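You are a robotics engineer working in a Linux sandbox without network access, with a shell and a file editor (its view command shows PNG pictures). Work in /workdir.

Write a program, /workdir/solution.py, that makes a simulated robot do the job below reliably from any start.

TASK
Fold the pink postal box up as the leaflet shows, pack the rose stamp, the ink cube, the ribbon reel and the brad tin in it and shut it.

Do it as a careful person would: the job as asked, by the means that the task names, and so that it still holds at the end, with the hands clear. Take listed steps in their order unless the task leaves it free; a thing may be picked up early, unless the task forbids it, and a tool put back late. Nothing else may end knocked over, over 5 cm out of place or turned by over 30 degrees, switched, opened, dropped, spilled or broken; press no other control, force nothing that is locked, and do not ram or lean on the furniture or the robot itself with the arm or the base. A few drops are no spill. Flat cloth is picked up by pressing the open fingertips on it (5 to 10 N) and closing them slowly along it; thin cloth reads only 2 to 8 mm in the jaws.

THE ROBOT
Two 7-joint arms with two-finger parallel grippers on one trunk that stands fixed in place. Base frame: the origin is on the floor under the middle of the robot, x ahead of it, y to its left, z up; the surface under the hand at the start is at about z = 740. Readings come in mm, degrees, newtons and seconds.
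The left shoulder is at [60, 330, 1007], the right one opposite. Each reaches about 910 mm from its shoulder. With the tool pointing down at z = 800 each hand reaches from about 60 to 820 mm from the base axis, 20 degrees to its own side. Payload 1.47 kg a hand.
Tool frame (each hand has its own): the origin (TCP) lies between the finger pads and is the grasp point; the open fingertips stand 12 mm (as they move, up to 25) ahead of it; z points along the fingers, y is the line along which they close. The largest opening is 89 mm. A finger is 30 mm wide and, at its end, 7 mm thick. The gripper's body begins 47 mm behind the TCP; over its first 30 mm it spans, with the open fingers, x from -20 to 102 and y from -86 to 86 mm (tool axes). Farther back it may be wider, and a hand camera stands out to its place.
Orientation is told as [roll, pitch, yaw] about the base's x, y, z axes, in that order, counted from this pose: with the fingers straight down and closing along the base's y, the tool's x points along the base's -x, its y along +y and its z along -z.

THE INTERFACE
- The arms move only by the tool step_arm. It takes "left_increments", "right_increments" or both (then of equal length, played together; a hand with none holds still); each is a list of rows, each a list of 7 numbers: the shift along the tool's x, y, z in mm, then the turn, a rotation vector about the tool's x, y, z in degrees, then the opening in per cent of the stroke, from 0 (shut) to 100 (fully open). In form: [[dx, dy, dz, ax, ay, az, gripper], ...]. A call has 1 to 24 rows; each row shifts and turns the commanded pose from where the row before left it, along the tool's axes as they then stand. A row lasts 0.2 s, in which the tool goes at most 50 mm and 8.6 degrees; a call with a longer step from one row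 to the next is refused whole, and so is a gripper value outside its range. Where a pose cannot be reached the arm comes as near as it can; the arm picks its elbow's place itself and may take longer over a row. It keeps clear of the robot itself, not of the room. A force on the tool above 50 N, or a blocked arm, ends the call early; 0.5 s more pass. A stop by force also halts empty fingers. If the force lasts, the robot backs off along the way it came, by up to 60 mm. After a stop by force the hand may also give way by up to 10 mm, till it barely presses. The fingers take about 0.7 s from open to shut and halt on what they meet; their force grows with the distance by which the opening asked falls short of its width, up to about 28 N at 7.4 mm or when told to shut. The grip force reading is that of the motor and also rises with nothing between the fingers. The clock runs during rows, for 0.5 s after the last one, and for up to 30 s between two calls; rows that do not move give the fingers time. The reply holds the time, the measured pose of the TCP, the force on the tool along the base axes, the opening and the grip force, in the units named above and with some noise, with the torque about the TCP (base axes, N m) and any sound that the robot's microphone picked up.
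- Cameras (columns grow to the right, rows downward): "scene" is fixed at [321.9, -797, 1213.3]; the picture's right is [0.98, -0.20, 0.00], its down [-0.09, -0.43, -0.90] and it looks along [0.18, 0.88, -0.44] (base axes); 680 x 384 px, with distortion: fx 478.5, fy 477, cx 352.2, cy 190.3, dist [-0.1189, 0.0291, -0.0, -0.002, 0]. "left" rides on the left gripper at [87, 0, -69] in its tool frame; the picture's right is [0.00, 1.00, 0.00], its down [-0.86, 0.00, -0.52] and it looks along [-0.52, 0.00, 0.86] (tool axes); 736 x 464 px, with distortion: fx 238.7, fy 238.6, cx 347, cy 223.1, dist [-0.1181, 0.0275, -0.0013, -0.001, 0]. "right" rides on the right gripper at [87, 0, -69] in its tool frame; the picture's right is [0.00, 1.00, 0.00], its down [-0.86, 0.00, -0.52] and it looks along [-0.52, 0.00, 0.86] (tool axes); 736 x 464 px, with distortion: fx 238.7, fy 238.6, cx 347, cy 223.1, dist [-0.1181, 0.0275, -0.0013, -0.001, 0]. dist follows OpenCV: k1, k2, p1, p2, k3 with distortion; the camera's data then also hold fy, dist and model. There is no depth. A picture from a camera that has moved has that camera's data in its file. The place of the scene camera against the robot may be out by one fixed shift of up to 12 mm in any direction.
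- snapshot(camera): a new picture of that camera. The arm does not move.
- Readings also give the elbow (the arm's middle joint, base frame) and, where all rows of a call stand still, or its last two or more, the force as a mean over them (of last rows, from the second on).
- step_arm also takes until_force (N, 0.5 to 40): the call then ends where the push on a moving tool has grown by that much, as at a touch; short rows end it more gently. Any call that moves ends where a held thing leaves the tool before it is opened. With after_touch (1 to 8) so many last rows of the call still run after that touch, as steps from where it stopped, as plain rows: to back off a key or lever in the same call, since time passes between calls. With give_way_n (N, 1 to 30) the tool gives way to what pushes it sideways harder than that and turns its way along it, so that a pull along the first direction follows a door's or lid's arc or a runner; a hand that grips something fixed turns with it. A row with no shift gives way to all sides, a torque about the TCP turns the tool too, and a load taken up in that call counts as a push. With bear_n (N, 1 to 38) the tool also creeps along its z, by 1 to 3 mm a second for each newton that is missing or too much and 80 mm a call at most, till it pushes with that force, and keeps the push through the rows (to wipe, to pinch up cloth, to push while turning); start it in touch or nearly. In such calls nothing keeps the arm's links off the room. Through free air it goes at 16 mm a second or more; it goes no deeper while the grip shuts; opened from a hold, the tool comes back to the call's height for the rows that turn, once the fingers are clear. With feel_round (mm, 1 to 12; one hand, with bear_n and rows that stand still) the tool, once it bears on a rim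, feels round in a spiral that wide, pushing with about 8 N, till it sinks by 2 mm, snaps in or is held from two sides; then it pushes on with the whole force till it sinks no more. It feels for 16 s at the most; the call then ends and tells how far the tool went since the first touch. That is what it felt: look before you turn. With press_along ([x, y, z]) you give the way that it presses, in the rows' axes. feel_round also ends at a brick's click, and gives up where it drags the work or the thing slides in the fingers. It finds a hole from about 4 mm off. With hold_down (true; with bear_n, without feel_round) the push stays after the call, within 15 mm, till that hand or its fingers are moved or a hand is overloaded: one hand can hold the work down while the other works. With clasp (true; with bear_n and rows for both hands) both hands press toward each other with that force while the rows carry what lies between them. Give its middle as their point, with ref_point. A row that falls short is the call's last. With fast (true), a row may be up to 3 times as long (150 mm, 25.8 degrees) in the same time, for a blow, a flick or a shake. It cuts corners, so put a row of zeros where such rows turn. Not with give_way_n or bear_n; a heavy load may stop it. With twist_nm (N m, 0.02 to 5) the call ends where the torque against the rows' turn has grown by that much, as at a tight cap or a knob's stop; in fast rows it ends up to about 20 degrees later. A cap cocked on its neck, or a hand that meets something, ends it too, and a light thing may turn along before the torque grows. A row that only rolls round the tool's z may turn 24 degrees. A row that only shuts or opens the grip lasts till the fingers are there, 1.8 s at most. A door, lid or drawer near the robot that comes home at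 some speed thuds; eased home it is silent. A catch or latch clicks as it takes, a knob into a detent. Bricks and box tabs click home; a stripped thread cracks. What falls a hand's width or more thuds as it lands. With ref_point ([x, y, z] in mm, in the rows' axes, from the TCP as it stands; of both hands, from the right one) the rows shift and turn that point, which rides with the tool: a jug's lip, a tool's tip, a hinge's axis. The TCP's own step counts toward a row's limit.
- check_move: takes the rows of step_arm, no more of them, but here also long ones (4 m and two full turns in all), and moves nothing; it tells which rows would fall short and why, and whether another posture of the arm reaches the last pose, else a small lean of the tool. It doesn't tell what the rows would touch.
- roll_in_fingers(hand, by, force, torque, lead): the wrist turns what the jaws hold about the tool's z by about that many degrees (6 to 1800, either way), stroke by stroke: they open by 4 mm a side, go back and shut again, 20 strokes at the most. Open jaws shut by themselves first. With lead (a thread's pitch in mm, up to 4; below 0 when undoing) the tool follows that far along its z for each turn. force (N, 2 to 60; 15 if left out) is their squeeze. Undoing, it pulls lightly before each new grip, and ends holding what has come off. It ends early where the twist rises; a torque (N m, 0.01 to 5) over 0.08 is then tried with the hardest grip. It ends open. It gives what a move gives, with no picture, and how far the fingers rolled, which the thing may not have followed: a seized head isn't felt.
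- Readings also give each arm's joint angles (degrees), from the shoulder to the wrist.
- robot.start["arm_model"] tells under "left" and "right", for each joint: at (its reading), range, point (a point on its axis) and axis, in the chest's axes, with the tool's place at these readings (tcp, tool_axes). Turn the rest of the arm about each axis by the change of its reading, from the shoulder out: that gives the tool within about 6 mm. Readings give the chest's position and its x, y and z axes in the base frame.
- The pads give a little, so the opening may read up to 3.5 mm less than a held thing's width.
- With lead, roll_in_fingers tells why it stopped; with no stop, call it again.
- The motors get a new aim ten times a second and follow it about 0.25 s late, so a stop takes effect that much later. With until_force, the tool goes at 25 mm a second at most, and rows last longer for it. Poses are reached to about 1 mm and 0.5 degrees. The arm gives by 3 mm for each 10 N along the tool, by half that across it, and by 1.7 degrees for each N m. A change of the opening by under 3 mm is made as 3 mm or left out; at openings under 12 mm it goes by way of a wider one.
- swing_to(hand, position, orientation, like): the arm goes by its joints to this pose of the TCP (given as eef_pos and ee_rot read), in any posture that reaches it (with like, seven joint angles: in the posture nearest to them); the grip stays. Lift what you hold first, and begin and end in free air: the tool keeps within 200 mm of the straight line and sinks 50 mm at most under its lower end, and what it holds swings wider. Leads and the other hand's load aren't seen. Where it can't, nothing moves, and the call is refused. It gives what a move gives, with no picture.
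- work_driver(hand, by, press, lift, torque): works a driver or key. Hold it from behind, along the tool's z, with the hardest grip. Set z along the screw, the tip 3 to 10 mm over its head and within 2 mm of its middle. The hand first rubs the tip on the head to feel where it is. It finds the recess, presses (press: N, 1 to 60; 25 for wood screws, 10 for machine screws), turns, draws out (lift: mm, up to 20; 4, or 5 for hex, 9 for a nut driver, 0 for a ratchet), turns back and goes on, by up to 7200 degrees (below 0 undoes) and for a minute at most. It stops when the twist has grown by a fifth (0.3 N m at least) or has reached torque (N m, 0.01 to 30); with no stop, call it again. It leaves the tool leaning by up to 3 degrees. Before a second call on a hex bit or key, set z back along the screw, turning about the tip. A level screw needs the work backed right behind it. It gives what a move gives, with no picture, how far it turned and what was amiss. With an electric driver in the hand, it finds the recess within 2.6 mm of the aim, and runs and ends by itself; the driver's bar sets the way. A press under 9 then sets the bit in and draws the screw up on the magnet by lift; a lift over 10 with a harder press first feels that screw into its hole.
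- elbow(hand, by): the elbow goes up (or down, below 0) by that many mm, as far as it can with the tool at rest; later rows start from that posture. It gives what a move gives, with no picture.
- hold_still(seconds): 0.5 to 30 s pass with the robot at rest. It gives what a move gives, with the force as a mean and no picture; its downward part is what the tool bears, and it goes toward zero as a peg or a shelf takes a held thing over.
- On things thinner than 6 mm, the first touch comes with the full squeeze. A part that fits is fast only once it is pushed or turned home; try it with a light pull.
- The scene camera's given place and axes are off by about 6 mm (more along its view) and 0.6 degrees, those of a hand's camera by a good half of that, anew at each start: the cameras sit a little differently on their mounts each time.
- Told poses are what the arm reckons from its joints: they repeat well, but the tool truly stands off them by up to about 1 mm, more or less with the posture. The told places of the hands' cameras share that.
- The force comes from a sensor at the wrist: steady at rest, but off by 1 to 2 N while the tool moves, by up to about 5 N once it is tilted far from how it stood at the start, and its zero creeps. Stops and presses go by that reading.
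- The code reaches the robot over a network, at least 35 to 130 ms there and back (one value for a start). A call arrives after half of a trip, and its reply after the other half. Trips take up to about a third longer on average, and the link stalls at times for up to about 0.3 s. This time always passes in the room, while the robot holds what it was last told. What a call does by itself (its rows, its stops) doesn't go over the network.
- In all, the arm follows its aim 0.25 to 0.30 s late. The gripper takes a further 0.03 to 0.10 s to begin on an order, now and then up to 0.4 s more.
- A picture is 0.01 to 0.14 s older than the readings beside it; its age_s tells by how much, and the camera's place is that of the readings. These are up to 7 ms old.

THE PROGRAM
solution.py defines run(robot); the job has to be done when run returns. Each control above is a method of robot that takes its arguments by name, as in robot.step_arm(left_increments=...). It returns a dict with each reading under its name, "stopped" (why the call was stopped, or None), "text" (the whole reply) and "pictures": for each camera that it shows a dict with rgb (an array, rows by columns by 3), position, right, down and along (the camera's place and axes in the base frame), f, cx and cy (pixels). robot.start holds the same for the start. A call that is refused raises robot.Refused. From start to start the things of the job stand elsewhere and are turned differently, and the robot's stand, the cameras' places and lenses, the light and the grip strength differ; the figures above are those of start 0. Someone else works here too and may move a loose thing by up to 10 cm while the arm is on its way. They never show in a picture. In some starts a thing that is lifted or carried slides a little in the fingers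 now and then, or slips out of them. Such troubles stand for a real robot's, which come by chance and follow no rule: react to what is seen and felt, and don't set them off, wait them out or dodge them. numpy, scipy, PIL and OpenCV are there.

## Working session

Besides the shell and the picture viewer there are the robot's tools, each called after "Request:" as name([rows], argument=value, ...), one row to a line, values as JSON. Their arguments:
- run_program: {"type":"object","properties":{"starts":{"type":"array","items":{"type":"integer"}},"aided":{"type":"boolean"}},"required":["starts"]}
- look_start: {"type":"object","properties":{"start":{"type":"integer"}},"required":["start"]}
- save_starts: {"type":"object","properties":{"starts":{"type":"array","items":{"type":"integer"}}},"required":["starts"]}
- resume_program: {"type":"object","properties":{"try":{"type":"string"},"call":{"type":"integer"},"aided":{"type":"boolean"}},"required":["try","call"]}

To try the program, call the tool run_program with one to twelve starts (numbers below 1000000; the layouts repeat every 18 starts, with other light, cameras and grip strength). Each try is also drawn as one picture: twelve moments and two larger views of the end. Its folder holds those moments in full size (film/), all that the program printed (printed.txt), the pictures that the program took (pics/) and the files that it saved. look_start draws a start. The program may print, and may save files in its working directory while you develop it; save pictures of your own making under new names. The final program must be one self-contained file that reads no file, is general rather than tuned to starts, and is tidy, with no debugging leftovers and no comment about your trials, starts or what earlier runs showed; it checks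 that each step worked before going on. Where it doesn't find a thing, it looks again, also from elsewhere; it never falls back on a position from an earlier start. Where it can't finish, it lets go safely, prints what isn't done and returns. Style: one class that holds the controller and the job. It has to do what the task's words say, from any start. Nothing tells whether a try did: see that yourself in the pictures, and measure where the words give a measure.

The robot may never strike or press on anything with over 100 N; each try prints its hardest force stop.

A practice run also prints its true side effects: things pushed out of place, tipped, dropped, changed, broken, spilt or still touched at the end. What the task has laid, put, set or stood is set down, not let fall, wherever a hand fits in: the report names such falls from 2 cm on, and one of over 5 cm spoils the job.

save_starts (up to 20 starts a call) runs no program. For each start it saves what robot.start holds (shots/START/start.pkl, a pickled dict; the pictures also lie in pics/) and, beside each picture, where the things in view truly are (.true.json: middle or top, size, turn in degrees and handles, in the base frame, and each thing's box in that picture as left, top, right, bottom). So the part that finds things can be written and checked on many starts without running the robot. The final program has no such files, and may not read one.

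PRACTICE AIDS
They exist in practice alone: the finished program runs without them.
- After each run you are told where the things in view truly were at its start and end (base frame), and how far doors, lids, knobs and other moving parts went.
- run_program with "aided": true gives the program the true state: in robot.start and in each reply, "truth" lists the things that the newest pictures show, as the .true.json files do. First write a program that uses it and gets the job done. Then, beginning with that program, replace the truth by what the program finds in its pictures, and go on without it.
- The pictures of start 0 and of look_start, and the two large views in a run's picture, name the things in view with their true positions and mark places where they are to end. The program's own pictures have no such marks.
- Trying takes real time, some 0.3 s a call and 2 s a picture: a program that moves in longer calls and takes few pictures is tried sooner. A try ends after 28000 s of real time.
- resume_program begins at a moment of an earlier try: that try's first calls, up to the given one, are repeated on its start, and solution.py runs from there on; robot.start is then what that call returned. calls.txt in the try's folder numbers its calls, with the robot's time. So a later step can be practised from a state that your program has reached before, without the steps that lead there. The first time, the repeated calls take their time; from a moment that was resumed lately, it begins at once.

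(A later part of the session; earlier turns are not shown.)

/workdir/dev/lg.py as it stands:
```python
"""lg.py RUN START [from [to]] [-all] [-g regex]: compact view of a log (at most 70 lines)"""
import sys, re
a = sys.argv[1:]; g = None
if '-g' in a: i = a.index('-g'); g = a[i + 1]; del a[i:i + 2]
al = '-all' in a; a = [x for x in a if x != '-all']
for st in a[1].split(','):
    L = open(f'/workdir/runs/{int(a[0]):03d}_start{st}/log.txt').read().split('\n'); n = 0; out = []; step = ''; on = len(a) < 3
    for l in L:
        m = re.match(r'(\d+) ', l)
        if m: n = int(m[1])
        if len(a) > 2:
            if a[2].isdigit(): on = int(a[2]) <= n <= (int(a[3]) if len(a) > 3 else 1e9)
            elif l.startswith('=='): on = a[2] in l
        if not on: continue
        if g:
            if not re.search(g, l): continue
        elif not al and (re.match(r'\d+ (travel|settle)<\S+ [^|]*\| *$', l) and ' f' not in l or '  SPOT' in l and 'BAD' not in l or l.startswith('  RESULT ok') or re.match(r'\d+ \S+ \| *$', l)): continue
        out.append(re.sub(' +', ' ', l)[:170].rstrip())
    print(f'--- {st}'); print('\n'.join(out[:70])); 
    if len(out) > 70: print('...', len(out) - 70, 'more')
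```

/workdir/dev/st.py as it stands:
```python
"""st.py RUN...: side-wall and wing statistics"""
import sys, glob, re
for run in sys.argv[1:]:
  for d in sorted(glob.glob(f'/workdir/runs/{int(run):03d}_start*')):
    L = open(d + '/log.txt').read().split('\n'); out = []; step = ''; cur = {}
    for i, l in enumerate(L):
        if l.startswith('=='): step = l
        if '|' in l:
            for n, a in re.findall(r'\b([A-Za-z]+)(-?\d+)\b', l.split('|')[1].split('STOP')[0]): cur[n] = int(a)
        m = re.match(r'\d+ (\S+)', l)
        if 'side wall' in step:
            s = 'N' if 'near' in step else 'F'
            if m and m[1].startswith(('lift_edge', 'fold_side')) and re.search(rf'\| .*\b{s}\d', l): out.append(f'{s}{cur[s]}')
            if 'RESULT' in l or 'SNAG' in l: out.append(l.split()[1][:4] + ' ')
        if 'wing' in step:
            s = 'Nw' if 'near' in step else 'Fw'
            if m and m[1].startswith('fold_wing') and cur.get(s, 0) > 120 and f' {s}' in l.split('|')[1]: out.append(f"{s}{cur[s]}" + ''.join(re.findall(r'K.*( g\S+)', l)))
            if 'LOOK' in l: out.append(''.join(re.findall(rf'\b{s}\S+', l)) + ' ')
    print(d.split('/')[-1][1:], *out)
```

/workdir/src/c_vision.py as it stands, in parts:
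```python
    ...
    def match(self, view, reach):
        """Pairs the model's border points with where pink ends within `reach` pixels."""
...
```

Request:
run_program(starts=[7,37,45,46,47,4], aided=true)

```text
start 7: the program ran to its end; ended at 184 s after 126 calls; force stops 0; side effects: kit box is still touched; picture: runs/069_start7/film.png
truly, at the start (base frame, mm): pink postal box middle [455.0, -61.0, 741.0], turned 173.0 degrees; rose stamp middle [624.0, 265.0, 750.0], turned -88.0 degrees; pink postal box inside top [455.0, -63.0, 743.0], turned 173.0 degrees; ink cube middle [641.0, -43.0, 750.0], turned 121.0 degrees; ribbon reel middle [600.0, -285.0, 750.0], turned -162.0 degrees; brad tin middle [622.0, -149.0, 750.0], turned 172.0 degrees; pink postal box inner wall middle [477.0, 102.0, 741.0], turned to -0.0 degrees (shut 90.0, open 0.0); pink postal box wall top middle [473.0, 74.0, 741.0], turned to -0.0 degrees (shut 90.0, open 0.0); pink postal box front wall middle [469.0, 45.0, 741.0], turned to -0.0 degrees (shut 90.0, open 0.0); pink postal box left lid wing middle [523.0, -285.0, 741.0], turned to 0.0 degrees (shut 90.0, open 0.0); pink postal box right front ear middle [363.0, 59.0, 741.0], turned to -0.0 degrees (shut 90.0, open 0.0); pink postal box left back ear middle [547.0, -181.0, 741.0], turned to 0.0 degrees (shut 90.0, open 0.0); pink postal box left front ear middle [575.0, 31.0, 741.0], turned to -0.0 degrees (shut 90.0, open 0.0); pink postal box lid middle [428.0, -269.0, 741.0], turned to 0.0 degrees (shut 90.0, open 0.0); pink postal box back wall middle [441.0, -168.0, 741.0], turned to -0.0 degrees (shut 90.0, open 0.0); pink postal box right side middle [349.0, -47.0, 741.0], turned to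 -0.0 degrees (shut 90.0, open 0.0)
truly, at the end (base frame, mm): pink postal box middle [421.0, -2.0, 741.0], turned -178.0 degrees; rose stamp middle [624.0, 265.0, 750.0], turned -88.0 degrees; pink postal box inside top [421.0, -4.0, 743.0], turned -178.0 degrees; ink cube middle [641.0, -43.0, 750.0], turned 121.0 degrees; ribbon reel middle [600.0, -285.0, 750.0], turned -162.0 degrees; brad tin middle [622.0, -149.0, 750.0], turned 172.0 degrees; pink postal box right side middle [340.0, -5.0, 767.0], turned to 89.8 degrees (shut 90.0, open 0.0); pink postal box front wall middle [418.0, 105.0, 742.0], turned to 0.0 degrees (shut 90.0, open 0.0); pink postal box left back ear middle [523.0, -99.0, 768.0], turned to -39.3 degrees (shut 90.0, open 0.0); pink postal box right front ear middle [318.0, 95.0, 767.0], turned to -38.9 degrees (shut 90.0, open 0.0); pink postal box left side middle [502.0, 1.0, 767.0], turned to 91.8 degrees (shut 90.0, open 0.0); pink postal box wall top middle [417.0, 134.0, 742.0], turned to -0.0 degrees (shut 90.0, open 0.0); pink postal box inner wall middle [416.0, 162.0, 742.0], turned to -0.0 degrees (shut 90.0, open 0.0); pink postal box left front ear middle [517.0, 102.0, 768.0], turned to -39.3 degrees (shut 90.0, open 0.0); pink postal box back wall middle [425.0, -109.0, 742.0], turned to 0.2 degrees (shut 90.0, open 0.0); pink postal box right back ear middle [325.0, -106.0, 767.0], turned to -38.9 degrees (shut 90.0, open 0.0)
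truly, parts that move: pink postal box inner wall turns from 90 (shut) to 0 (open) degrees: -0 at the start, -0 to -0 on the way, -0 at the end; pink postal box wall top turns from 90 (shut) to 0 (open) degrees: -0 at the start, -0 to -0 on the way, -0 at the end; pink postal box front wall turns from 90 (shut) to 0 (open) degrees: -0 at the start, -0 to -0 on the way, 0 at the end; pink postal box left lid wing turns from 90 (shut) to 0 (open) degrees: 0 at the start, 0 to 0 on the way, 0 at the end; pink postal box right front ear turns from 90 (shut) to 0 (open) degrees: -0 at the start, -72.5 to -0 on the way, -38.9 at the end; pink postal box left back ear turns from 90 (shut) to 0 (open) degrees: 0 at the start, -74.1 to 0.1 on the way, -39.3 at the end; pink postal box left front ear turns from 90 (shut) to 0 (open) degrees: -0 at the start, -74.1 to -0 on the way, -39.3 at the end; pink postal box lid turns from 90 (shut) to 0 (open) degrees: 0 at the start, 0 to 0 on the way, -0 at the end
fold the far side wall [72-126] ['no', 'ok']
end 126 calls 184 s N90 Nbe-39 Nfe-39 F92 Fbe-39 Ffe-39

start 37: the program ran to its end; ended at 189 s after 127 calls; force stops 1, the hardest at 50 N; side effects: kit box is still touched; picture: runs/069_start37/film.png
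truly, at the start (base frame, mm): pink postal box middle [442.0, 17.0, 741.0], turned -179.0 degrees; rose stamp middle [641.0, 231.0, 750.0], turned -138.0 degrees; pink postal box inside top [442.0, 15.0, 743.0], turned -179.0 degrees; ink cube middle [660.0, 6.0, 750.0], turned 48.0 degrees; ribbon reel middle [619.0, -164.0, 750.0], turned 63.0 degrees; brad tin middle [712.0, -252.0, 750.0], turned -145.0 degrees; pink postal box lid flap middle [449.0, -289.0, 741.0], turned to 0.0 degrees (shut 90.0, open 0.0); pink postal box left lid wing middle [544.0, -193.0, 741.0], turned to 0.0 degrees (shut 90.0, open 0.0); pink postal box inner wall middle [438.0, 182.0, 741.0], turned to -0.0 degrees (shut 90.0, open 0.0); pink postal box wall top middle [439.0, 153.0, 741.0], turned to -0.0 degrees (shut 90.0, open 0.0); pink postal box front wall middle [440.0, 124.0, 741.0], turned to -0.0 degrees (shut 90.0, open 0.0); pink postal box lid middle [447.0, -192.0, 741.0], turned to 0.0 degrees (shut 90.0, open 0.0); pink postal box right front ear middle [333.0, 122.0, 741.0], turned to -0.0 degrees (shut 90.0, open 0.0); pink postal box left front ear middle [547.0, 127.0, 741.0], turned to -0.0 degrees (shut 90.0, open 0.0); pink postal box left back ear middle [552.0, -87.0, 741.0], turned to 0.0 degrees (shut 90.0, open 0.0); feed table middle [454.0, 430.0, 765.0], turned -90.0 degrees
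truly, at the end (base frame, mm): pink postal box middle [440.0, 16.0, 741.0], turned -180.0 degrees; rose stamp middle [641.0, 231.0, 750.0], turned -138.0 degrees; pink postal box inside top [440.0, 15.0, 743.0], turned -180.0 degrees; ink cube middle [660.0, 6.0, 750.0], turned 48.0 degrees; ribbon reel middle [619.0, -164.0, 750.0], turned 63.0 degrees; pink postal box right side middle [358.0, 16.0, 767.0], turned to 90.7 degrees (shut 90.0, open 0.0); pink postal box front wall middle [440.0, 124.0, 741.0], turned to 0.0 degrees (shut 90.0, open 0.0); pink postal box left back ear middle [539.0, -84.0, 768.0], turned to -40.4 degrees (shut 90.0, open 0.0); pink postal box right front ear middle [341.0, 118.0, 767.0], turned to -36.0 degrees (shut 90.0, open 0.0); pink postal box left side middle [520.0, 16.0, 767.0], turned to 92.2 degrees (shut 90.0, open 0.0); pink postal box wall top middle [440.0, 152.0, 742.0], turned to -0.0 degrees (shut 90.0, open 0.0); pink postal box inner wall middle [440.0, 181.0, 742.0], turned to -0.0 degrees (shut 90.0, open 0.0); pink postal box left front ear middle [539.0, 117.0, 768.0], turned to -40.4 degrees (shut 90.0, open 0.0); pink postal box back wall middle [440.0, -91.0, 742.0], turned to 0.2 degrees (shut 90.0, open 0.0); pink postal box right back ear middle [342.0, -85.0, 767.0], turned to -35.9 degrees (shut 90.0, open 0.0); pink postal box left lid wing middle [536.0, -196.0, 742.0], turned to 0.0 degrees (shut 90.0, open 0.0)
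truly, parts that move: pink postal box lid flap turns from 90 (shut) to 0 (open) degrees: 0 at the start, 0 to 0 on the way, -0 at the end; pink postal box left lid wing turns from 90 (shut) to 0 (open) degrees: 0 at the start, 0 to 0 on the way, 0 at the end; pink postal box inner wall turns from 90 (shut) to 0 (open) degrees: -0 at the start, -0 to -0 on the way, -0 at the end; pink postal box wall top turns from 90 (shut) to 0 (open) degrees: -0 at the start, -0 to -0 on the way, -0 at the end; pink postal box front wall turns from 90 (shut) to 0 (open) degrees: -0 at the start, -0 to -0 on the way, 0 at the end; pink postal box lid turns from 90 (shut) to 0 (open) degrees: 0 at the start, 0 to 0 on the way, -0 at the end; pink postal box right front ear turns from 90 (shut) to 0 (open) degrees: -0 at the start, -68.5 to -0 on the way, -36 at the end; pink postal box left front ear turns from 90 (shut) to 0 (open) degrees: -0 at the start, -75.5 to -0 on the way, -40.4 at the end
fold the far side wall [62-127] ['!stopped in row 9 (right hand): the force on the tool passed its limit ', 'ok']
end 127 calls 189 s N91 Nbe-36 Nfe-36 F92 Fbe-40 Ffe-40

start 45: the program ran to its end; ended at 235 s after 166 calls; force stops 0; side effects: kit box is still touched; picture: runs/069_start45/film.png
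truly, at the start (base frame, mm): pink postal box middle [536.0, -225.0, 741.0], turned 162.0 degrees; rose stamp middle [497.0, 16.0, 750.0], turned -9.0 degrees; pink postal box inside top [535.0, -227.0, 743.0], turned 162.0 degrees; ink cube middle [700.0, 32.0, 750.0], turned 23.0 degrees; ribbon reel middle [712.0, -56.0, 750.0], turned 144.0 degrees; brad tin middle [767.0, -320.0, 750.0], turned 82.0 degrees; pink postal box right back ear middle [401.0, -295.0, 741.0], turned to 0.0 degrees (shut 90.0, open 0.0); pink postal box right lid wing middle [379.0, -398.0, 741.0], turned to 0.0 degrees (shut 90.0, open 0.0); pink postal box back wall middle [503.0, -328.0, 741.0], turned to -0.0 degrees (shut 90.0, open 0.0); pink postal box lid middle [472.0, -425.0, 741.0], turned to -0.0 degrees (shut 90.0, open 0.0); pink postal box right side middle [433.0, -193.0, 741.0], turned to -0.0 degrees (shut 90.0, open 0.0); pink postal box lid flap middle [442.0, -518.0, 741.0], turned to -0.0 degrees (shut 90.0, open 0.0); pink postal box right front ear middle [466.0, -90.0, 741.0], turned to -0.0 degrees (shut 90.0, open 0.0); pink postal box left lid wing middle [563.0, -457.0, 741.0], turned to 0.0 degrees (shut 90.0, open 0.0); pink postal box left back ear middle [605.0, -360.0, 741.0], turned to 0.0 degrees (shut 90.0, open 0.0); pink postal box inner wall middle [586.0, -69.0, 741.0], turned to -0.0 degrees (shut 90.0, open 0.0)
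truly, at the end (base frame, mm): pink postal box middle [442.0, 1.0, 741.0], turned 179.0 degrees; rose stamp middle [602.0, 195.0, 750.0], turned -16.0 degrees; pink postal box inside top [442.0, 0.0, 743.0], turned 179.0 degrees; ink cube middle [700.0, 32.0, 750.0], turned 23.0 degrees; ribbon reel middle [712.0, -56.0, 750.0], turned 144.0 degrees; pink postal box right side middle [360.0, 3.0, 767.0], turned to 89.7 degrees (shut 90.0, open 0.0); pink postal box front wall middle [443.0, 109.0, 742.0], turned to 0.1 degrees (shut 90.0, open 0.0); pink postal box right front ear middle [343.0, 104.0, 767.0], turned to -38.0 degrees (shut 90.0, open 0.0); pink postal box left side middle [522.0, 0.0, 767.0], turned to 91.5 degrees (shut 90.0, open 0.0); pink postal box left back ear middle [539.0, -100.0, 767.0], turned to -39.0 degrees (shut 90.0, open 0.0); pink postal box wall top middle [444.0, 138.0, 742.0], turned to -0.0 degrees (shut 90.0, open 0.0); pink postal box inner wall middle [444.0, 166.0, 742.0], turned to -0.0 degrees (shut 90.0, open 0.0); pink postal box left front ear middle [542.0, 101.0, 767.0], turned to -39.0 degrees (shut 90.0, open 0.0); pink postal box back wall middle [440.0, -106.0, 742.0], turned to 0.2 degrees (shut 90.0, open 0.0); pink postal box right back ear middle [341.0, -98.0, 767.0], turned to -38.0 degrees (shut 90.0, open 0.0); pink postal box left lid wing middle [535.0, -212.0, 742.0], turned to 0.0 degrees (shut 90.0, open 0.0)
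truly, parts that move: pink postal box right back ear turns from 90 (shut) to 0 (open) degrees: 0 at the start, -71 to 0.2 on the way, -38 at the end; pink postal box right lid wing turns from 90 (shut) to 0 (open) degrees: 0 at the start, 0 to 0 on the way, 0 at the end; pink postal box back wall turns from 90 (shut) to 0 (open) degrees: -0 at the start, -0 to 0.2 on the way, 0.2 at the end; pink postal box lid turns from 90 (shut) to 0 (open) degrees: -0 at the start, -0 to -0 on the way, -0 at the end; pink postal box right side turns from 90 (shut) to 0 (open) degrees: -0 at the start, -0 to 158.6 on the way, 89.7 at the end; pink postal box lid flap turns from 90 (shut) to 0 (open) degrees: -0 at the start, -0 to -0 on the way, 0 at the end; pink postal box right front ear turns from 90 (shut) to 0 (open) degrees: -0 at the start, -71 to 0.1 on the way, -38 at the end; pink postal box left lid wing turns from 90 (shut) to 0 (open) degrees: 0 at the start, 0 to 0 on the way, 0 at the end
fold the near side wall [19-97] ['no', 'no', 'ok']
end 166 calls 234 s N90 Nbe-38 Nfe-38 F92 Fbe-39 Ffe-39

start 46: the program ran to its end; ended at 159 s after 106 calls; force stops 0; side effects: kit box is still touched; picture: runs/069_start46/film.png
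truly, at the start (base frame, mm): pink postal box middle [385.0, -8.0, 741.0], turned 162.0 degrees; rose stamp middle [630.0, 85.0, 750.0], turned 173.0 degrees; pink postal box inside top [385.0, -9.0, 743.0], turned 162.0 degrees; ink cube middle [618.0, 10.0, 750.0], turned 97.0 degrees; ribbon reel middle [620.0, -51.0, 750.0], turned -3.0 degrees; brad tin middle [607.0, -281.0, 750.0], turned -19.0 degrees; pink postal box left lid wing middle [411.0, -240.0, 741.0], turned to 0.0 degrees (shut 90.0, open 0.0); pink postal box inner wall middle [437.0, 149.0, 741.0], turned to -0.0 degrees (shut 90.0, open 0.0); pink postal box wall top middle [428.0, 122.0, 741.0], turned to -0.0 degrees (shut 90.0, open 0.0); pink postal box left back ear middle [454.0, -142.0, 741.0], turned to 0.0 degrees (shut 90.0, open 0.0); pink postal box lid middle [320.0, -206.0, 741.0], turned to -0.0 degrees (shut 90.0, open 0.0); pink postal box front wall middle [419.0, 94.0, 741.0], turned to -0.0 degrees (shut 90.0, open 0.0); pink postal box back wall middle [352.0, -109.0, 741.0], turned to -0.0 degrees (shut 90.0, open 0.0); pink postal box right front ear middle [317.0, 128.0, 741.0], turned to -0.0 degrees (shut 90.0, open 0.0); pink postal box lid flap middle [289.0, -299.0, 741.0], turned to 0.0 degrees (shut 90.0, open 0.0); pink postal box left front ear middle [521.0, 61.0, 741.0], turned to -0.0 degrees (shut 90.0, open 0.0)
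truly, at the end (base frame, mm): pink postal box middle [414.0, -1.0, 741.0], turned 179.0 degrees; rose stamp middle [630.0, 85.0, 750.0], turned 173.0 degrees; pink postal box inside top [414.0, -3.0, 743.0], turned 179.0 degrees; ink cube middle [618.0, 10.0, 750.0], turned 97.0 degrees; ribbon reel middle [614.0, -135.0, 750.0], turned -2.0 degrees; brad tin middle [607.0, -281.0, 750.0], turned -19.0 degrees; pink postal box right side middle [333.0, 0.0, 767.0], turned to 90.0 degrees (shut 90.0, open 0.0); pink postal box front wall middle [416.0, 106.0, 741.0], turned to 0.0 degrees (shut 90.0, open 0.0); pink postal box right front ear middle [317.0, 102.0, 767.0], turned to -36.5 degrees (shut 90.0, open 0.0); pink postal box left back ear middle [511.0, -103.0, 767.0], turned to -39.4 degrees (shut 90.0, open 0.0); pink postal box left side middle [495.0, -3.0, 767.0], turned to 91.7 degrees (shut 90.0, open 0.0); pink postal box wall top middle [416.0, 135.0, 742.0], turned to -0.0 degrees (shut 90.0, open 0.0); pink postal box inner wall middle [417.0, 163.0, 742.0], turned to -0.0 degrees (shut 90.0, open 0.0); pink postal box left front ear middle [515.0, 98.0, 768.0], turned to -39.4 degrees (shut 90.0, open 0.0); pink postal box back wall middle [412.0, -109.0, 742.0], turned to 0.2 degrees (shut 90.0, open 0.0); pink postal box right back ear middle [314.0, -101.0, 767.0], turned to -36.5 degrees (shut 90.0, open 0.0)
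truly, parts that move: pink postal box left lid wing turns from 90 (shut) to 0 (open) degrees: 0 at the start, 0 to 0 on the way, 0 at the end; pink postal box inner wall turns from 90 (shut) to 0 (open) degrees: -0 at the start, -0 to -0 on the way, -0 at the end; pink postal box wall top turns from 90 (shut) to 0 (open) degrees: -0 at the start, -0 to -0 on the way, -0 at the end; pink postal box left back ear turns from 90 (shut) to 0 (open) degrees: 0 at the start, -74.1 to 0.1 on the way, -39.4 at the end; pink postal box lid turns from 90 (shut) to 0 (open) degrees: -0 at the start, -0.2 to -0 on the way, -0 at the end; pink postal box front wall turns from 90 (shut) to 0 (open) degrees: -0 at the start, -0 to 0.2 on the way, 0 at the end; pink postal box back wall turns from 90 (shut) to 0 (open) degrees: -0 at the start, -0 to 0.2 on the way, 0.2 at the end; pink postal box right front ear turns from 90 (shut) to 0 (open) degrees: -0 at the start, -68.8 to -0 on the way, -36.5 at the end
end 106 calls 159 s N90 Nbe-36 Nfe-36 F92 Fbe-39 Ffe-39

start 47: the program ran to its end; ended at 235 s after 157 calls; force stops 0; side effects: kit box is still touched; picture: runs/069_start47/film.png
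truly, at the start (base frame, mm): pink postal box middle [495.0, 111.0, 741.0], turned 161.0 degrees; rose stamp middle [694.0, 225.0, 750.0], turned 69.0 degrees; pink postal box inside top [495.0, 110.0, 743.0], turned 161.0 degrees; ink cube middle [672.0, 132.0, 750.0], turned -109.0 degrees; ribbon reel middle [656.0, -81.0, 750.0], turned -6.0 degrees; brad tin middle [582.0, -296.0, 750.0], turned -64.0 degrees; pink postal box right front ear middle [430.0, 248.0, 741.0], turned to -0.0 degrees (shut 90.0, open 0.0); pink postal box right side middle [394.0, 147.0, 741.0], turned to -0.0 degrees (shut 90.0, open 0.0); pink postal box lid flap middle [394.0, -178.0, 741.0], turned to 0.0 degrees (shut 90.0, open 0.0); pink postal box lid middle [426.0, -86.0, 741.0], turned to 0.0 degrees (shut 90.0, open 0.0); pink postal box right lid wing middle [334.0, -58.0, 741.0], turned to 0.0 degrees (shut 90.0, open 0.0); pink postal box front wall middle [531.0, 213.0, 741.0], turned to -0.0 degrees (shut 90.0, open 0.0); pink postal box wall top middle [540.0, 240.0, 741.0], turned to -0.0 degrees (shut 90.0, open 0.0); pink postal box inner wall middle [549.0, 267.0, 741.0], turned to -0.0 degrees (shut 90.0, open 0.0); pink postal box left lid wing middle [517.0, -121.0, 741.0], turned to 0.0 degrees (shut 90.0, open 0.0); pink postal box right back ear middle [359.0, 46.0, 741.0], turned to 0.0 degrees (shut 90.0, open 0.0)
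truly, at the end (base frame, mm): pink postal box middle [423.0, 1.0, 741.0], turned 179.0 degrees; rose stamp middle [694.0, 225.0, 750.0], turned 69.0 degrees; pink postal box inside top [423.0, -1.0, 743.0], turned 179.0 degrees; ink cube middle [636.0, -152.0, 750.0], turned -111.0 degrees; ribbon reel middle [656.0, -81.0, 750.0], turned -6.0 degrees; brad tin middle [582.0, -296.0, 750.0], turned -64.0 degrees; pink postal box right side middle [341.0, 2.0, 767.0], turned to 89.7 degrees (shut 90.0, open 0.0); pink postal box front wall middle [424.0, 108.0, 742.0], turned to 0.1 degrees (shut 90.0, open 0.0); pink postal box left back ear middle [521.0, -100.0, 768.0], turned to -40.3 degrees (shut 90.0, open 0.0); pink postal box left side middle [504.0, 0.0, 767.0], turned to 92.0 degrees (shut 90.0, open 0.0); pink postal box right front ear middle [327.0, 105.0, 767.0], turned to -31.0 degrees (shut 90.0, open 0.0); pink postal box wall top middle [424.0, 137.0, 742.0], turned to -0.0 degrees (shut 90.0, open 0.0); pink postal box inner wall middle [424.0, 166.0, 742.0], turned to -0.0 degrees (shut 90.0, open 0.0); pink postal box left front ear middle [523.0, 101.0, 768.0], turned to -40.3 degrees (shut 90.0, open 0.0); pink postal box back wall middle [422.0, -106.0, 742.0], turned to 0.2 degrees (shut 90.0, open 0.0); pink postal box right back ear middle [326.0, -101.0, 767.0], turned to -31.0 degrees (shut 90.0, open 0.0)
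truly, parts that move: pink postal box right front ear turns from 90 (shut) to 0 (open) degrees: -0 at the start, -61.8 to -0 on the way, -31 at the end; pink postal box right side turns from 90 (shut) to 0 (open) degrees: -0 at the start, -0 to 155.8 on the way, 89.7 at the end; pink postal box lid flap turns from 90 (shut) to 0 (open) degrees: 0 at the start, 0 to 0 on the way, 0 at the end; pink postal box lid turns from 90 (shut) to 0 (open) degrees: 0 at the start, -0.2 to 0 on the way, -0 at the end; pink postal box right lid wing turns from 90 (shut) to 0 (open) degrees: 0 at the start, 0 to 0 on the way, 0 at the end; pink postal box front wall turns from 90 (shut) to 0 (open) degrees: -0 at the start, -0 to 0.4 on the way, 0.1 at the end; pink postal box wall top turns from 90 (shut) to 0 (open) degrees: -0 at the start, -0 to -0 on the way, -0 at the end; pink postal box inner wall turns from 90 (shut) to 0 (open) degrees: -0 at the start, -0 to -0 on the way, -0 at the end
fold the near side wall [19-87] ['no', 'no', 'ok']
end 157 calls 235 s N90 Nbe-31 Nfe-31 F92 Fbe-40 Ffe-40

start 4: the program ran to its end; ended at 172 s after 108 calls; force stops 0; side effects: kit box is still touched; picture: runs/069_start4/film.png
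truly, at the start (base frame, mm): pink postal box middle [445.0, 161.0, 741.0], turned 151.0 degrees; rose stamp middle [710.0, 222.0, 750.0], turned 168.0 degrees; pink postal box inside top [444.0, 159.0, 743.0], turned 151.0 degrees; ink cube middle [644.0, 19.0, 750.0], turned 100.0 degrees; ribbon reel middle [652.0, -92.0, 750.0], turned 57.0 degrees; brad tin middle [558.0, -233.0, 750.0], turned 47.0 degrees; pink postal box right side middle [351.0, 212.0, 741.0], turned to -0.0 degrees (shut 90.0, open 0.0); pink postal box left lid wing middle [428.0, -72.0, 741.0], turned to 0.0 degrees (shut 90.0, open 0.0); pink postal box front wall middle [496.0, 255.0, 741.0], turned to -0.0 degrees (shut 90.0, open 0.0); pink postal box back wall middle [393.0, 66.0, 741.0], turned to -0.0 degrees (shut 90.0, open 0.0); pink postal box left side middle [539.0, 109.0, 741.0], turned to -0.0 degrees (shut 90.0, open 0.0); pink postal box wall top middle [510.0, 280.0, 741.0], turned to -0.0 degrees (shut 90.0, open 0.0); pink postal box right front ear middle [402.0, 306.0, 741.0], turned to -0.0 degrees (shut 90.0, open 0.0); pink postal box right back ear middle [300.0, 118.0, 741.0], turned to 0.0 degrees (shut 90.0, open 0.0); pink postal box lid flap middle [298.0, -109.0, 741.0], turned to 0.0 degrees (shut 90.0, open 0.0); pink postal box inner wall middle [524.0, 305.0, 741.0], turned to 0.0 degrees (shut 90.0, open 0.0)
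truly, at the end (base frame, mm): pink postal box middle [422.0, 0.0, 741.0], turned 175.0 degrees; pink postal box inside top [422.0, -2.0, 743.0], turned 175.0 degrees; ink cube middle [644.0, 19.0, 750.0], turned 100.0 degrees; ribbon reel middle [652.0, -92.0, 750.0], turned 57.0 degrees; brad tin middle [558.0, -233.0, 750.0], turned 47.0 degrees; pink postal box right side middle [341.0, 7.0, 767.0], turned to 89.8 degrees (shut 90.0, open 0.0); pink postal box front wall middle [432.0, 107.0, 742.0], turned to 0.1 degrees (shut 90.0, open 0.0); pink postal box left back ear middle [512.0, -108.0, 768.0], turned to -39.8 degrees (shut 90.0, open 0.0); pink postal box left side middle [503.0, -7.0, 767.0], turned to 92.0 degrees (shut 90.0, open 0.0); pink postal box right front ear middle [332.0, 110.0, 767.0], turned to -38.2 degrees (shut 90.0, open 0.0); pink postal box wall top middle [434.0, 136.0, 742.0], turned to -0.0 degrees (shut 90.0, open 0.0); pink postal box inner wall middle [437.0, 164.0, 742.0], turned to -0.0 degrees (shut 90.0, open 0.0); pink postal box left front ear middle [530.0, 92.0, 768.0], turned to -39.8 degrees (shut 90.0, open 0.0); pink postal box back wall middle [413.0, -107.0, 742.0], turned to 0.2 degrees (shut 90.0, open 0.0); pink postal box right back ear middle [315.0, -92.0, 767.0], turned to -38.2 degrees (shut 90.0, open 0.0); pink postal box left lid wing middle [500.0, -220.0, 742.0], turned to 0.0 degrees (shut 90.0, open 0.0)
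truly, parts that move: pink postal box right side turns from 90 (shut) to 0 (open) degrees: -0 at the start, -0 to 158.7 on the way, 89.8 at the end; pink postal box left lid wing turns from 90 (shut) to 0 (open) degrees: 0 at the start, 0 to 0 on the way, 0 at the end; pink postal box front wall turns from 90 (shut) to 0 (open) degrees: -0 at the start, -0 to 0.3 on the way, 0.1 at the end; pink postal box back wall turns from 90 (shut) to 0 (open) degrees: -0 at the start, -0 to 0.2 on the way, 0.2 at the end; pink postal box left side turns from 90 (shut) to 0 (open) degrees: -0 at the start, -0 to 159.8 on the way, 92 at the end; pink postal box wall top turns from 90 (shut) to 0 (open) degrees: -0 at the start, -0 to -0 on the way, -0 at the end; pink postal box right front ear turns from 90 (shut) to 0 (open) degrees: -0 at the start, -71.2 to -0 on the way, -38.2 at the end; pink postal box right back ear turns from 90 (shut) to 0 (open) degrees: 0 at the start, -71.2 to 0.1 on the way, -38.2 at the end
end 108 calls 172 s N90 Nbe-38 Nfe-38 F92 Fbe-40 Ffe-40
```

```bash
cd /workdir && python3 dev/st.py 69; python3 dev/lg.py 69 7,37,45,46,47,4 -g "fold_side:11(0[4-9])|lift_edge:107[34]" | cut -c1-130 | sed -E 's/ [FK]-?(2|3)[0-9]\.[0-9],-?2[0-9]\.[0-9],[345]\.[0-9]( f[-0-9,]*)?//'
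```

```text
69_start37 N33 N11 N53 N147 N91 ok  F32 F10 F14 F40 F122 stop  F146 F92 ok 
69_start4 N34 N12 N13 N52 N149 N92 ok  F32 F11 F15 F41 F146 F92 ok 
69_start45 no  no  N34 N11 N53 N149 N92 ok  F32 F10 F15 F51 F145 F92 ok 
69_start46 N33 N10 N50 N148 N91 ok  F31 F10 F14 F51 F146 F92 ok 
69_start47 no  no  N34 N12 N50 N146 N90 ok  F33 F11 F16 F55 F146 F92 ok 
69_start7 N33 N11 N52 N148 N92 ok  F31 F10 F14 no  F9 F41 F16 F20 F56 F145 F92 ok 
--- 7
46 lift_edge:1073 K-128.2,-35.7,27.6 f-12,-1,2 | N33
47 lift_edge:1074 K-146.9,-35.2,6.4 | N11
48 fold_side:1105 K-140.9,-50.1,2.3 f-13,-3,2 | @458,-62,-6,0
49 fold_side:1108 K-123.2,-49.8,32.7 f-13,-5,10 | N52
100 lift_edge:1073 K126.8,-36.8,26.0 f13,-1,2 | F31
101 lift_edge:1074 K146.8,-35.4,7.1 | F10
102 fold_side:1105 K139.9,-49.2,5.5 f10,-1,2 | F14 @423,-2,3,0
103 fold_side:1108 K116.9,-47.9,30.0 |
118 lift_edge:1073 K131.6,-36.1,26.0 f10,0,4 | F41
119 lift_edge:1074 K147.5,-34.6,7.5 f-2,0,-1 | F16
120 fold_side:1105 K140.6,-47.7,5.9 f7,-0,2 | F20
121 fold_side:1108 K120.9,-48.0,31.3 f3,-0,-0 | F56 @421,-2,2,0
--- 37
45 lift_edge:1073 K-128.1,-36.6,27.8 f-11,-0,2 | N33
46 lift_edge:1074 K-147.4,-35.4,7.3 | N11
47 fold_side:1105 K-141.4,-50.0,4.1 f-13,-3,2 | @445,17,2,0
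48 fold_side:1108 K-122.3,-50.0,33.8 f-10,-4,7 | N53
88 lift_edge:1073 K128.3,-35.9,26.5 f12,-1,2 | F32 @443,18,2,0
89 lift_edge:1074 K146.7,-34.9,7.0 | F10
90 fold_side:1105 K141.1,-48.5,6.2 f12,0,2 | F14
91 fold_side:1108 K122.5,-48.0,33.2 f8,0,2 | F40
121 fold_side:1105 K134.1,-45.9,2.6 |
122 fold_side:1108 K117.8,-47.1,30.1 |
--- 45
47 lift_edge:1073 K-121.2,-34.5,29.2 |
48 lift_edge:1074 K-147.6,-34.3,7.2 |
49 fold_side:1105 K-133.9,-46.6,5.8 |
50 fold_side:1108 K-118.0,-46.7,33.2 |
68 lift_edge:1073 K-113.6,-33.6,31.8 |
69 lift_edge:1074 K-147.3,-34.8,6.9 |
70 fold_side:1105 K-133.6,-47.2,6.0 |
71 fold_side:1108 K-117.3,-46.9,33.8 |
89 lift_edge:1073 K-127.9,-35.7,28.0 f-12,-1,3 | N34
90 lift_edge:1074 K-147.4,-34.4,7.0 | N11
91 fold_side:1105 K-142.1,-49.2,2.8 f-14,-3,3 | @538,-226,-17,0
92 fold_side:1108 K-123.0,-49.4,32.8 f-13,-6,10 | N53
158 lift_edge:1073 K128.3,-35.6,26.0 f12,-1,3 | F32 @443,2,0,0
159 lift_edge:1074 K147.0,-33.3,7.4 | F10
160 fold_side:1105 K140.8,-48.2,5.6 f11,-1,2 | F15
161 fold_side:1108 K122.1,-47.7,33.6 f7,-1,3 | F51
--- 46
45 lift_edge:1073 F-128.2,36.2,27.0 f-11,2,2 | N33
46 lift_edge:1074 F-146.8,34.6,6.3 | N10
47 fold_side:1105 F-140.8,49.0,2.6 f-12,3,2 | @388,-8,-19,0
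48 fold_side:1108 F-122.7,49.1,32.5 f-12,5,8 | N50
98 lift_edge:1073 K128.4,-36.1,25.7 f12,-2,2 | F31
99 lift_edge:1074 K148.1,-35.0,7.6 | F10
100 fold_side:1105 K141.8,-48.8,5.8 f11,-1,2 | F14 @414,-1,-1,0
101 fold_side:1108 K123.2,-48.7,34.0 f7,-0,3 | F51
--- 47
42 lift_edge:1073 F-118.0,34.8,32.7 |
43 lift_edge:1074 F-147.8,34.5,6.6 |
44 fold_side:1105 F-133.1,46.8,5.7 |
45 fold_side:1108 F-117.2,47.7,33.1 |
59 lift_edge:1073 F-122.0,34.7,31.5 |
60 lift_edge:1074 F-147.7,35.5,7.0 |
61 fold_side:1105 F-132.9,47.9,5.9 |
62 fold_side:1108 F-117.3,47.8,33.9 |
79 lift_edge:1073 F-127.4,36.3,28.2 f-12,1,4 | N34
80 lift_edge:1074 F-147.5,34.9,7.4 | N12
81 fold_side:1105 F-139.7,49.8,3.2 f-11,2,2 | @499,110,-21,0
82 fold_side:1108 F-121.5,49.8,32.4 f-16,3,13 | N50
149 lift_edge:1073 K127.7,-35.9,27.1 f12,-1,2 | F33
150 lift_edge:1074 K147.0,-35.6,6.5 | F11
151 fold_side:1105 K141.2,-48.9,5.9 f12,-0,2 | F16 @423,1,0,0
152 fold_side:1108 K122.2,-48.7,33.8 f8,-1,4 | F55
--- 4
46 lift_edge:1073 F-127.6,36.0,28.2 f-12,2,4 | N34
47 lift_edge:1074 F-148.1,34.5,6.5 | N12
48 fold_side:1105 F-140.4,49.1,3.6 f-13,3,2 | N13 @447,159,-30,0
49 fold_side:1108 F-122.6,48.8,32.3 f-11,3,8 | N52
100 lift_edge:1073 K127.9,-36.3,26.1 f12,-2,2 | F32
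101 lift_edge:1074 K147.3,-35.2,6.4 | F11
102 fold_side:1105 K141.1,-48.6,5.8 f11,-0,1 | F15
103 fold_side:1108 K122.3,-48.2,33.2 f7,-0,1 | F41 @422,0,-5,0
```

```bash
cd /workdir && python3 dev/lg.py 69 45 19 90 -g "lift_edge|LOOK|UNW" | cut -c1-130 ; python3 dev/lg.py 68 45 19 50 -g "lift_edge|LOOK|UNW" | cut -c1-130;  python3 dev/lg.py 69 47 19 80 -g "lift_edge|LOOK|UNW" | cut -c1-130
```

```text
--- 45
 UNWIND right [30.9, -36.8, -33.1]
 LOOK 26 cover 0.98 cpu 0.1 err [-1.6 -1.2 0.3]
 LOOK 34 cover 0.96 cpu 0.4 err [-1.3 -1.4 0.4] N1(+1)
35 lift_edge:1059 K-143.1,-35.3,27.1 |
36 lower<lift_edge:1060 K-143.3,-35.4,3.9 |
37 settle<lift_edge:1061 |
38 lift_edge:1063 K-142.6,-34.6,0.0 |
39 lift_edge:1063 K-142.7,-34.5,-0.2 f1,0,2 |
40 lift_edge:1071 F30.1,26.2,4.6 f2,-1,29 K-142.7,-34.5,-0.2 f-2,-1,4 |
41 lift_edge:1071 F30.1,26.2,4.6 f1,-1,31 K-138.9,-34.5,-0.3 |
42 lift_edge:1071 K-138.7,-34.4,-0.4 f-3,-1,3 |
43 lift_edge:1071 K-138.3,-34.6,-0.3 f-4,0,1 |
44 lift_edge:1071 F30.1,26.2,4.6 f-1,1,32 K-138.2,-34.7,-0.3 f-6,1,2 |
45 lift_edge:1071 F30.1,26.2,4.6 f3,1,31 K-137.8,-34.3,-0.6 f-11,-1,5 |
46 lift_edge:1071 F30.1,26.2,4.6 f5,-1,30 K-137.5,-34.4,-0.5 f-12,-0,2 |
47 lift_edge:1073 K-121.2,-34.5,29.2 |
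48 lift_edge:1074 F30.4,26.2,4.6 f0,-0,32 K-147.6,-34.3,7.2 |
 LOOK 55 cover 0.96 cpu 0.4 err [-0.9 -0.5 -0.3] N1(+1)
56 lift_edge:1059 K-143.4,-35.6,27.2 |
57 lower<lift_edge:1060 K-143.0,-35.6,2.7 |
58 settle<lift_edge:1061 |
59 lift_edge:1063 K-143.0,-34.9,0.1 |
60 lift_edge:1063 K-143.1,-34.8,-0.3 f-1,1,2 |
61 lift_edge:1071 F30.0,26.0,4.6 f1,-0,31 K-141.5,-34.7,-0.5 f-2,-1,4 |
62 lift_edge:1071 K-138.8,-34.7,0.2 |
63 lift_edge:1071 F30.0,26.0,4.6 f-1,1,32 K-138.7,-34.5,-0.1 f-3,-0,2 |
64 lift_edge:1071 F30.0,26.0,4.6 f2,0,30 K-138.2,-34.8,-0.2 f-6,2,1 |
65 lift_edge:1071 F30.0,26.0,4.6 f2,0,31 K-138.1,-34.8,-0.2 f-8,-1,4 |
66 lift_edge:1071 F30.0,26.1,4.6 f5,-1,30 K-137.9,-35.0,-0.1 f-11,-1,5 |
67 lift_edge:1071 F30.0,26.1,4.6 f3,1,32 K-130.8,-33.3,3.8 f1,0,2 |
68 lift_edge:1073 F30.0,26.1,4.6 f5,-0,30 K-113.6,-33.6,31.8 |
69 lift_edge:1074 F30.0,26.0,4.6 f1,-0,30 K-147.3,-34.8,6.9 |
 LOOK 76 cover 0.96 cpu 0.4 err [-0.8 -0.5 -0.2] N2(+2)
77 lift_edge:1059 K-143.4,-35.5,27.1 |
78 lower<lift_edge:1060 K-143.7,-35.1,3.7 |
79 settle<lift_edge:1061 |
80 lift_edge:1063 K-142.3,-34.9,-0.3 |
81 lift_edge:1063 K-142.3,-34.9,-0.3 f-0,-1,3 |
82 lift_edge:1071 F29.9,25.9,4.6 f-3,1,32 K-141.5,-34.5,-0.3 f-2,-0,4 |
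83 lift_edge:1071 F30.0,25.9,4.6 f1,-0,31 K-138.9,-34.6,-0.1 |
84 lift_edge:1071 K-138.6,-34.5,-0.3 f-3,-1,4 |
85 lift_edge:1071 F29.9,25.9,4.6 f2,-0,30 K-138.3,-34.5,-0.4 f-6,1,3 |
86 lift_edge:1071 F30.0,26.0,4.6 f2,0,31 K-138.0,-34.6,-0.4 f-8,-1,2 |
87 lift_edge:1071 F30.1,25.9,4.6 f3,1,31 K-137.3,-34.7,-0.3 f-12,0,3 |
88 lift_edge:1071 F30.0,26.0,4.6 f5,0,32 |
89 lift_edge:1073 K-127.9,-35.7,28.0 f-12,-1,3 | N34
90 lift_edge:1074 F30.4,25.8,4.6 f1,-0,30 K-147.4,-34.4,7.0 | N11
--- 45
 LOOK 25 cover 0.98 cpu 0.2 err [-1.9 -0.6 0.4]
 LOOK 34 cover 0.96 cpu 0.6 err [-1.4 -0.3 0.4] N1(+1)
35 lift_edge:1059 K-142.2,-35.2,27.5 |
36 lower<lift_edge:1060 K-142.7,-34.7,3.6 |
37 settle<lift_edge:1061 |
38 lift_edge:1063 K-142.3,-35.3,0.0 |
39 lift_edge:1063 |
40 lift_edge:1063 K-142.6,-35.2,-0.5 f0,-1,5 |
41 lift_edge:1071 F29.2,26.3,4.5 f0,-1,31 K-141.7,-35.2,-0.6 f-3,-1,6 |
42 lift_edge:1071 K-138.4,-35.8,-0.6 f-3,-1,3 |
43 lift_edge:1071 K-138.1,-35.9,-0.5 f-4,1,1 |
44 lift_edge:1071 F29.2,26.3,4.5 f4,-1,30 K-137.9,-36.0,-0.6 f-8,-1,3 |
45 lift_edge:1071 F29.3,26.3,4.4 f2,0,31 K-137.6,-36.2,-0.6 f-10,2,3 |
46 lift_edge:1071 F29.5,26.3,4.5 f6,-1,30 K-136.9,-36.0,-0.6 f-12,-0,2 |
47 lift_edge:1073 K-127.6,-36.7,27.0 f-13,-1,3 | N34
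48 lift_edge:1074 F29.7,26.3,4.4 f1,-0,31 K-147.2,-36.0,6.9 | N11
--- 47
 UNWIND left [31.3, -37.0, -33.3]
 LOOK 25 cover 0.97 cpu 0.1 err [ 0.4 -0.2 -0.2]
 LOOK 33 cover 0.97 cpu 0.4 err [-0.3 0.5 -0.2] N-1(-1)
34 lift_edge:1059 F-142.7,35.8,27.2 |
35 lower<lift_edge:1060 F-143.2,35.6,4.1 |
36 settle<lift_edge:1061 |
37 lift_edge:1063 F-143.7,34.4,-0.3 f-1,-1,2 |
38 lift_edge:1071 F-141.3,35.0,0.0 K29.7,-25.7,3.9 f1,1,30 |
39 lift_edge:1071 F-139.3,33.9,0.4 |
40 lift_edge:1071 F-137.9,34.3,0.9 f-4,1,6 K29.6,-25.7,3.9 f1,0,30 |
41 lift_edge:1071 F-134.5,34.4,2.5 f-2,0,4 K29.6,-25.7,3.9 f1,-0,32 |
42 lift_edge:1073 F-118.0,34.8,32.7 |
43 lift_edge:1074 F-147.8,34.5,6.6 K29.5,-25.7,3.9 f-0,1,30 |
 LOOK 50 cover 0.96 cpu 0.4 err [-0.4 0.4 -0.2] N-0(-0)
51 lift_edge:1059 F-143.1,35.0,26.9 |
52 lower<lift_edge:1060 F-142.6,34.9,3.5 |
53 settle<lift_edge:1061 |
54 lift_edge:1063 F-143.0,34.7,0.6 |
55 lift_edge:1063 F-143.0,35.6,-0.3 f-3,-0,7 |
56 lift_edge:1071 F-139.7,34.4,0.2 K29.6,-25.5,3.9 f1,-1,32 |
57 lift_edge:1071 F-138.6,35.0,0.4 f-2,1,0 K29.6,-25.5,3.9 f0,2,30 |
58 lift_edge:1071 F-135.9,34.7,1.9 f-4,-1,6 K29.6,-25.5,3.9 f1,0,30 |
59 lift_edge:1073 F-122.0,34.7,31.5 |
60 lift_edge:1074 F-147.7,35.5,7.0 |
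 LOOK 67 cover 0.96 cpu 0.4 err [-0.3 0.6 -0.2] N-0(-0)
68 lift_edge:1059 F-143.8,35.4,26.9 |
69 lower<lift_edge:1060 F-143.5,34.4,3.1 |
70 settle<lift_edge:1061 |
71 lift_edge:1063 F-142.9,35.5,-0.1 |
72 lift_edge:1063 F-142.9,35.5,-0.3 f-2,0,5 |
73 lift_edge:1071 F-140.5,34.5,0.0 K29.6,-25.7,3.8 f-0,-1,32 |
74 lift_edge:1071 F-139.0,34.9,0.0 f-2,0,-0 K29.6,-25.7,3.9 f1,-0,30 |
75 lift_edge:1071 F-138.5,34.8,-0.1 f-5,-0,2 |
76 lift_edge:1071 F-138.3,34.9,-0.4 f-10,-0,6 |
77 lift_edge:1071 F-137.7,35.0,-0.2 f-12,1,2 K29.7,-25.7,3.9 f5,-0,32 |
78 lift_edge:1071 K29.7,-25.8,3.9 f5,1,30 |
79 lift_edge:1073 F-127.4,36.3,28.2 f-12,1,4 | N34
80 lift_edge:1074 F-147.5,34.9,7.4 K30.2,-25.5,3.9 f-0,0,31 | N12
```

```bash
cd /workdir && for s in 7 37 45 46 47 4; do for r in 067 068 069; do d=runs/${r}_start$s; [ -d $d ] && echo "$r $s $(grep -m1 'lift_edge:1063' $d/joints.txt | cut -d' ' -f4-) $(awk '/near side/{f=1} /draw the/{f=0} f&&/UNWIND/' $d/log.txt | wc -l)"; done; done
cat > dev/lift.py <<'E'
"""lift.py RUN...: traces of the edge lifts: x,z,fx,fz per call"""
import sys, glob, re
for run in sys.argv[2:]:
  for d in sorted(glob.glob(f'/workdir/runs/{int(run):03d}_start*')):
    out = []; step = ''
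    for l in open(d + '/log.txt'):
        if l.startswith('=='): step = l
        if sys.argv[1] in step and re.match(r'\d+ lift_edge', l):
            for m in re.finditer(r'[FK](-?[\d.]+),(-?[\d.]+),(-?[\d.]+)(?: f(-?\d+),(-?\d+),(-?\d+))?', l):
                x, y, z = map(float, m.groups()[:3]); fx, fy, fz = (int(v or 0) for v in m.groups()[3:])
                if 'wall' in sys.argv[1] and 'front' in sys.argv[1]: x, fx = y - 60, fy
                if abs(x) > 100 and (z < 5 or abs(x) < 135): out.append(f'{abs(x):.1f}/{z:.1f}({abs(fx)},{fz})' + (' |' if z > 20 else ''))
    print(d.split('/')[-1][1:].replace('start', ''), *out)
E
python3 dev/lift.py "near side" 67 68 | cut -c1-230
```

```text
067 7 [64, 37, -37, 116, 84, 52, -39] [143, -24, -105, 150, -45, 32, -5] 0
069 7 [64, 37, -37, 116, 84, 52, -39] [72, 5, -26, 152, 6, 24, -42] 1
068 37 [67, 30, -45, 129, 89, 51, -44] [163, -25, -115, 142, -44, 34, -7] 0
069 37 [68, 30, -46, 130, 90, 50, -45] [73, 10, -20, 145, 8, 26, -45] 1
068 45 [47, 62, -16, 63, 62, 55, -14] [109, -44, -97, 148, -66, 49, -7] 0
069 45 [47, 63, -17, 63, 62, 56, -14] [68, 4, -47, 154, 8, 23, -59] 1
068 46 [138, -27, -95, 154, -54, 35, -18] [146, -37, -118, 155, 10, -19, 24] 0
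069 46 [83, 0, -31, 158, 1, 22, -57] [146, -37, -118, 156, 10, -19, 23] 1
068 47 [112, -56, -94, 149, -74, 60, -35] [69, 38, -32, 114, 100, 32, -23] 0
069 47 [86, 4, -60, 155, 10, 23, -92] [70, 38, -33, 114, 101, 32, -23] 1
067 4 [74, -15, -69, 165, -35, 25, -80] [79, 37, -29, 115, 112, 19, -18] 0
069 4 [80, -19, -76, 164, -42, 28, -75] [80, 37, -30, 116, 113, 19, -18] 1
67_12 143.1/0.1(0,0) 143.1/0.0(1,4) 141.7/0.0(3,4) 139.7/0.0(3,4) 138.4/0.1(3,2) 138.2/0.1(6,3) 137.6/0.2(9,4) 137.2/0.2(12,3) 127.6/28.1(10,1) |
67_13 142.3/-0.1(0,0) 142.3/-0.2(1,8) 141.1/-0.2(3,4) 138.5/0.0(0,0) 138.2/0.0(4,1) 137.9/0.0(6,3) 137.5/0.0(9,3) 137.3/0.0(11,3) 137.0/0.0(13,3) 126.9/28.3(11,3) |
67_14 142.5/0.1(0,0) 142.6/0.0(0,3) 141.5/-0.1(2,3) 139.8/0.1(2,4) 139.0/0.0(5,2) 138.8/0.0(8,3) 138.5/0.1(11,5) 138.0/0.1(12,2) 137.8/-0.1(14,3) 128.6/27.3(13,3) |
67_15 143.2/0.3(0,0) 143.4/-0.2(0,3) 141.1/0.0(1,4) 139.1/0.4(0,0) 138.9/0.0(4,4) 138.7/0.0(7,3) 138.0/-0.3(10,4) 137.6/-0.2(12,3) 127.9/28.0(11,2) |
67_16 143.2/0.0(0,0) 143.0/-0.1(0,3) 140.4/-0.1(1,4) 139.1/0.0(0,0) 138.7/-0.1(5,2) 138.1/-0.1(8,5) 137.9/0.0(9,0) 137.5/-0.1(11,2) 136.8/0.0(14,3) 127.6/28.3(13,4) |
67_4 142.6/0.0(0,0) 142.5/-0.1(0,3) 140.8/-0.4(2,4) 138.8/0.0(2,0) 138.5/-0.1(4,1) 138.0/-0.3(6,1) 137.7/-0.3(9,3) 137.2/-0.3(13,5) 127.4/28.3(11,3) |
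67_7 142.7/-0.3(0,0) 143.0/-0.4(0,2) 141.7/-0.4(2,4) 139.8/-0.2(3,4) 139.4/-0.1(4,1) 139.1/-0.2(8,5) 138.8/-0.2(11,5) 138.4/-0.1(14,5) 128.1/28.3(11,3) |
67_8 143.6/0.6(0,0) 142.9/0.0(0,3) 141.5/0.2(2,3) 139.1/0.2(2,1) 138.8/0.2(6,5) 138.5/0.0(8,3) 137.9/0.3(11,2) 137.5/0.3(12,3) 137.3/0.1(14,4) 127.4/27.8(11,2) |
68_36 143.2/0.0(0,2) 142.0/-0.2(1,3) 138.5/0.3(0,0) 137.3/0.4(1,2) 137.9/0.1(5,2) 137.5/0.0(9,4) 137.1/0.0(12,3) 136.7/0.0(13,4) 127.9/27.7(11,2) |
68_37 141.8/0.2(0,0) 141.9/-0.3(0,3) 140.5/-0.1(1,2) 139.0/-0.2(3,1) 138.8/-0.2(6,5) 137.9/-0.1(9,4) 137.4/0.0(11,2) 137.1/-0.1(13,3) 127.0/28.4(12,3) |
68_38 142.9/0.7(0,0) 142.9/0.2(1,3) 141.2/0.2(2,2) 139.1/0.4(0,0) 138.3/0.3(0,2) 137.7/0.4(3,3) 137.3/0.4(6,2) 136.9/0.3(9,4) 136.6/0.4(11,2) 136.2/0.4(13,3) 126.9/29.0(10,2) |
68_39 143.0/0.0(0,0) 143.0/-0.2(0,2) 141.9/-0.2(2,4) 139.2/-0.1(2,0) 138.9/-0.1(6,4) 138.8/0.1(8,2) 138.2/-0.1(13,4) 128.7/27.9(11,2) |
68_41 143.7/0.0(0,0) 143.1/-0.2(2,3) 141.0/0.2(1,2) 138.9/0.0(2,4) 138.4/0.1(4,2) 138.2/0.1(6,2) 137.6/0.0(9,6) 137.1/0.0(13,4) 127.2/28.3(12,3) |
68_42 143.2/0.3(0,0) 143.1/-0.2(1,3) 141.3/-0.1(1,2) 139.2/0.1(0,0) 138.9/0.0(4,2) 138.4/0.0(6,2) 138.2/0.0(9,3) 137.8/-0.2(12,4) 128.1/28.1(11,2) |
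68_45 142.3/0.0(0,0) 142.6/-0.5(0,5) 141.7/-0.6(3,6) 138.4/-0.6(3,3) 138.1/-0.5(4,1) 137.9/-0.6(8,3) 137.6/-0.6(10,3) 136.9/-0.6(12,2) 127.6/27.0(13,3) |
68_46 142.7/-0.2(0,0) 142.7/-0.2(1,4) 141.5/-0.3(2,4) 138.3/-0.4(0,0) 138.0/-0.4(4,1) 137.8/-0.2(5,2) 137.2/-0.2(10,5) 136.5/-0.3(11,2) 136.2/-0.3(13,4) 126.8/27.7(12,3) |
68_47 143.6/0.0(0,0) 143.1/-0.1(2,5) 139.9/0.2(0,0) 139.5/0.1(1,2) 138.7/0.0(3,1) 138.5/0.0(5,2) 138.2/0.1(9,4) 137.7/0.0(12,3) 127.9/28.1(10,2) |
68_53 142.7/0.0(0,0) 142.7/0.0(0,3) 141.3/0.1(2,4) 139.1/-0.1(3,4) 138.7/-0.1(4,1) 138.3/-0.3(7,3) 138.0/-0.3(9,2) 137.5/0.1(13,4) 128.1/27.7(12,2) |
```

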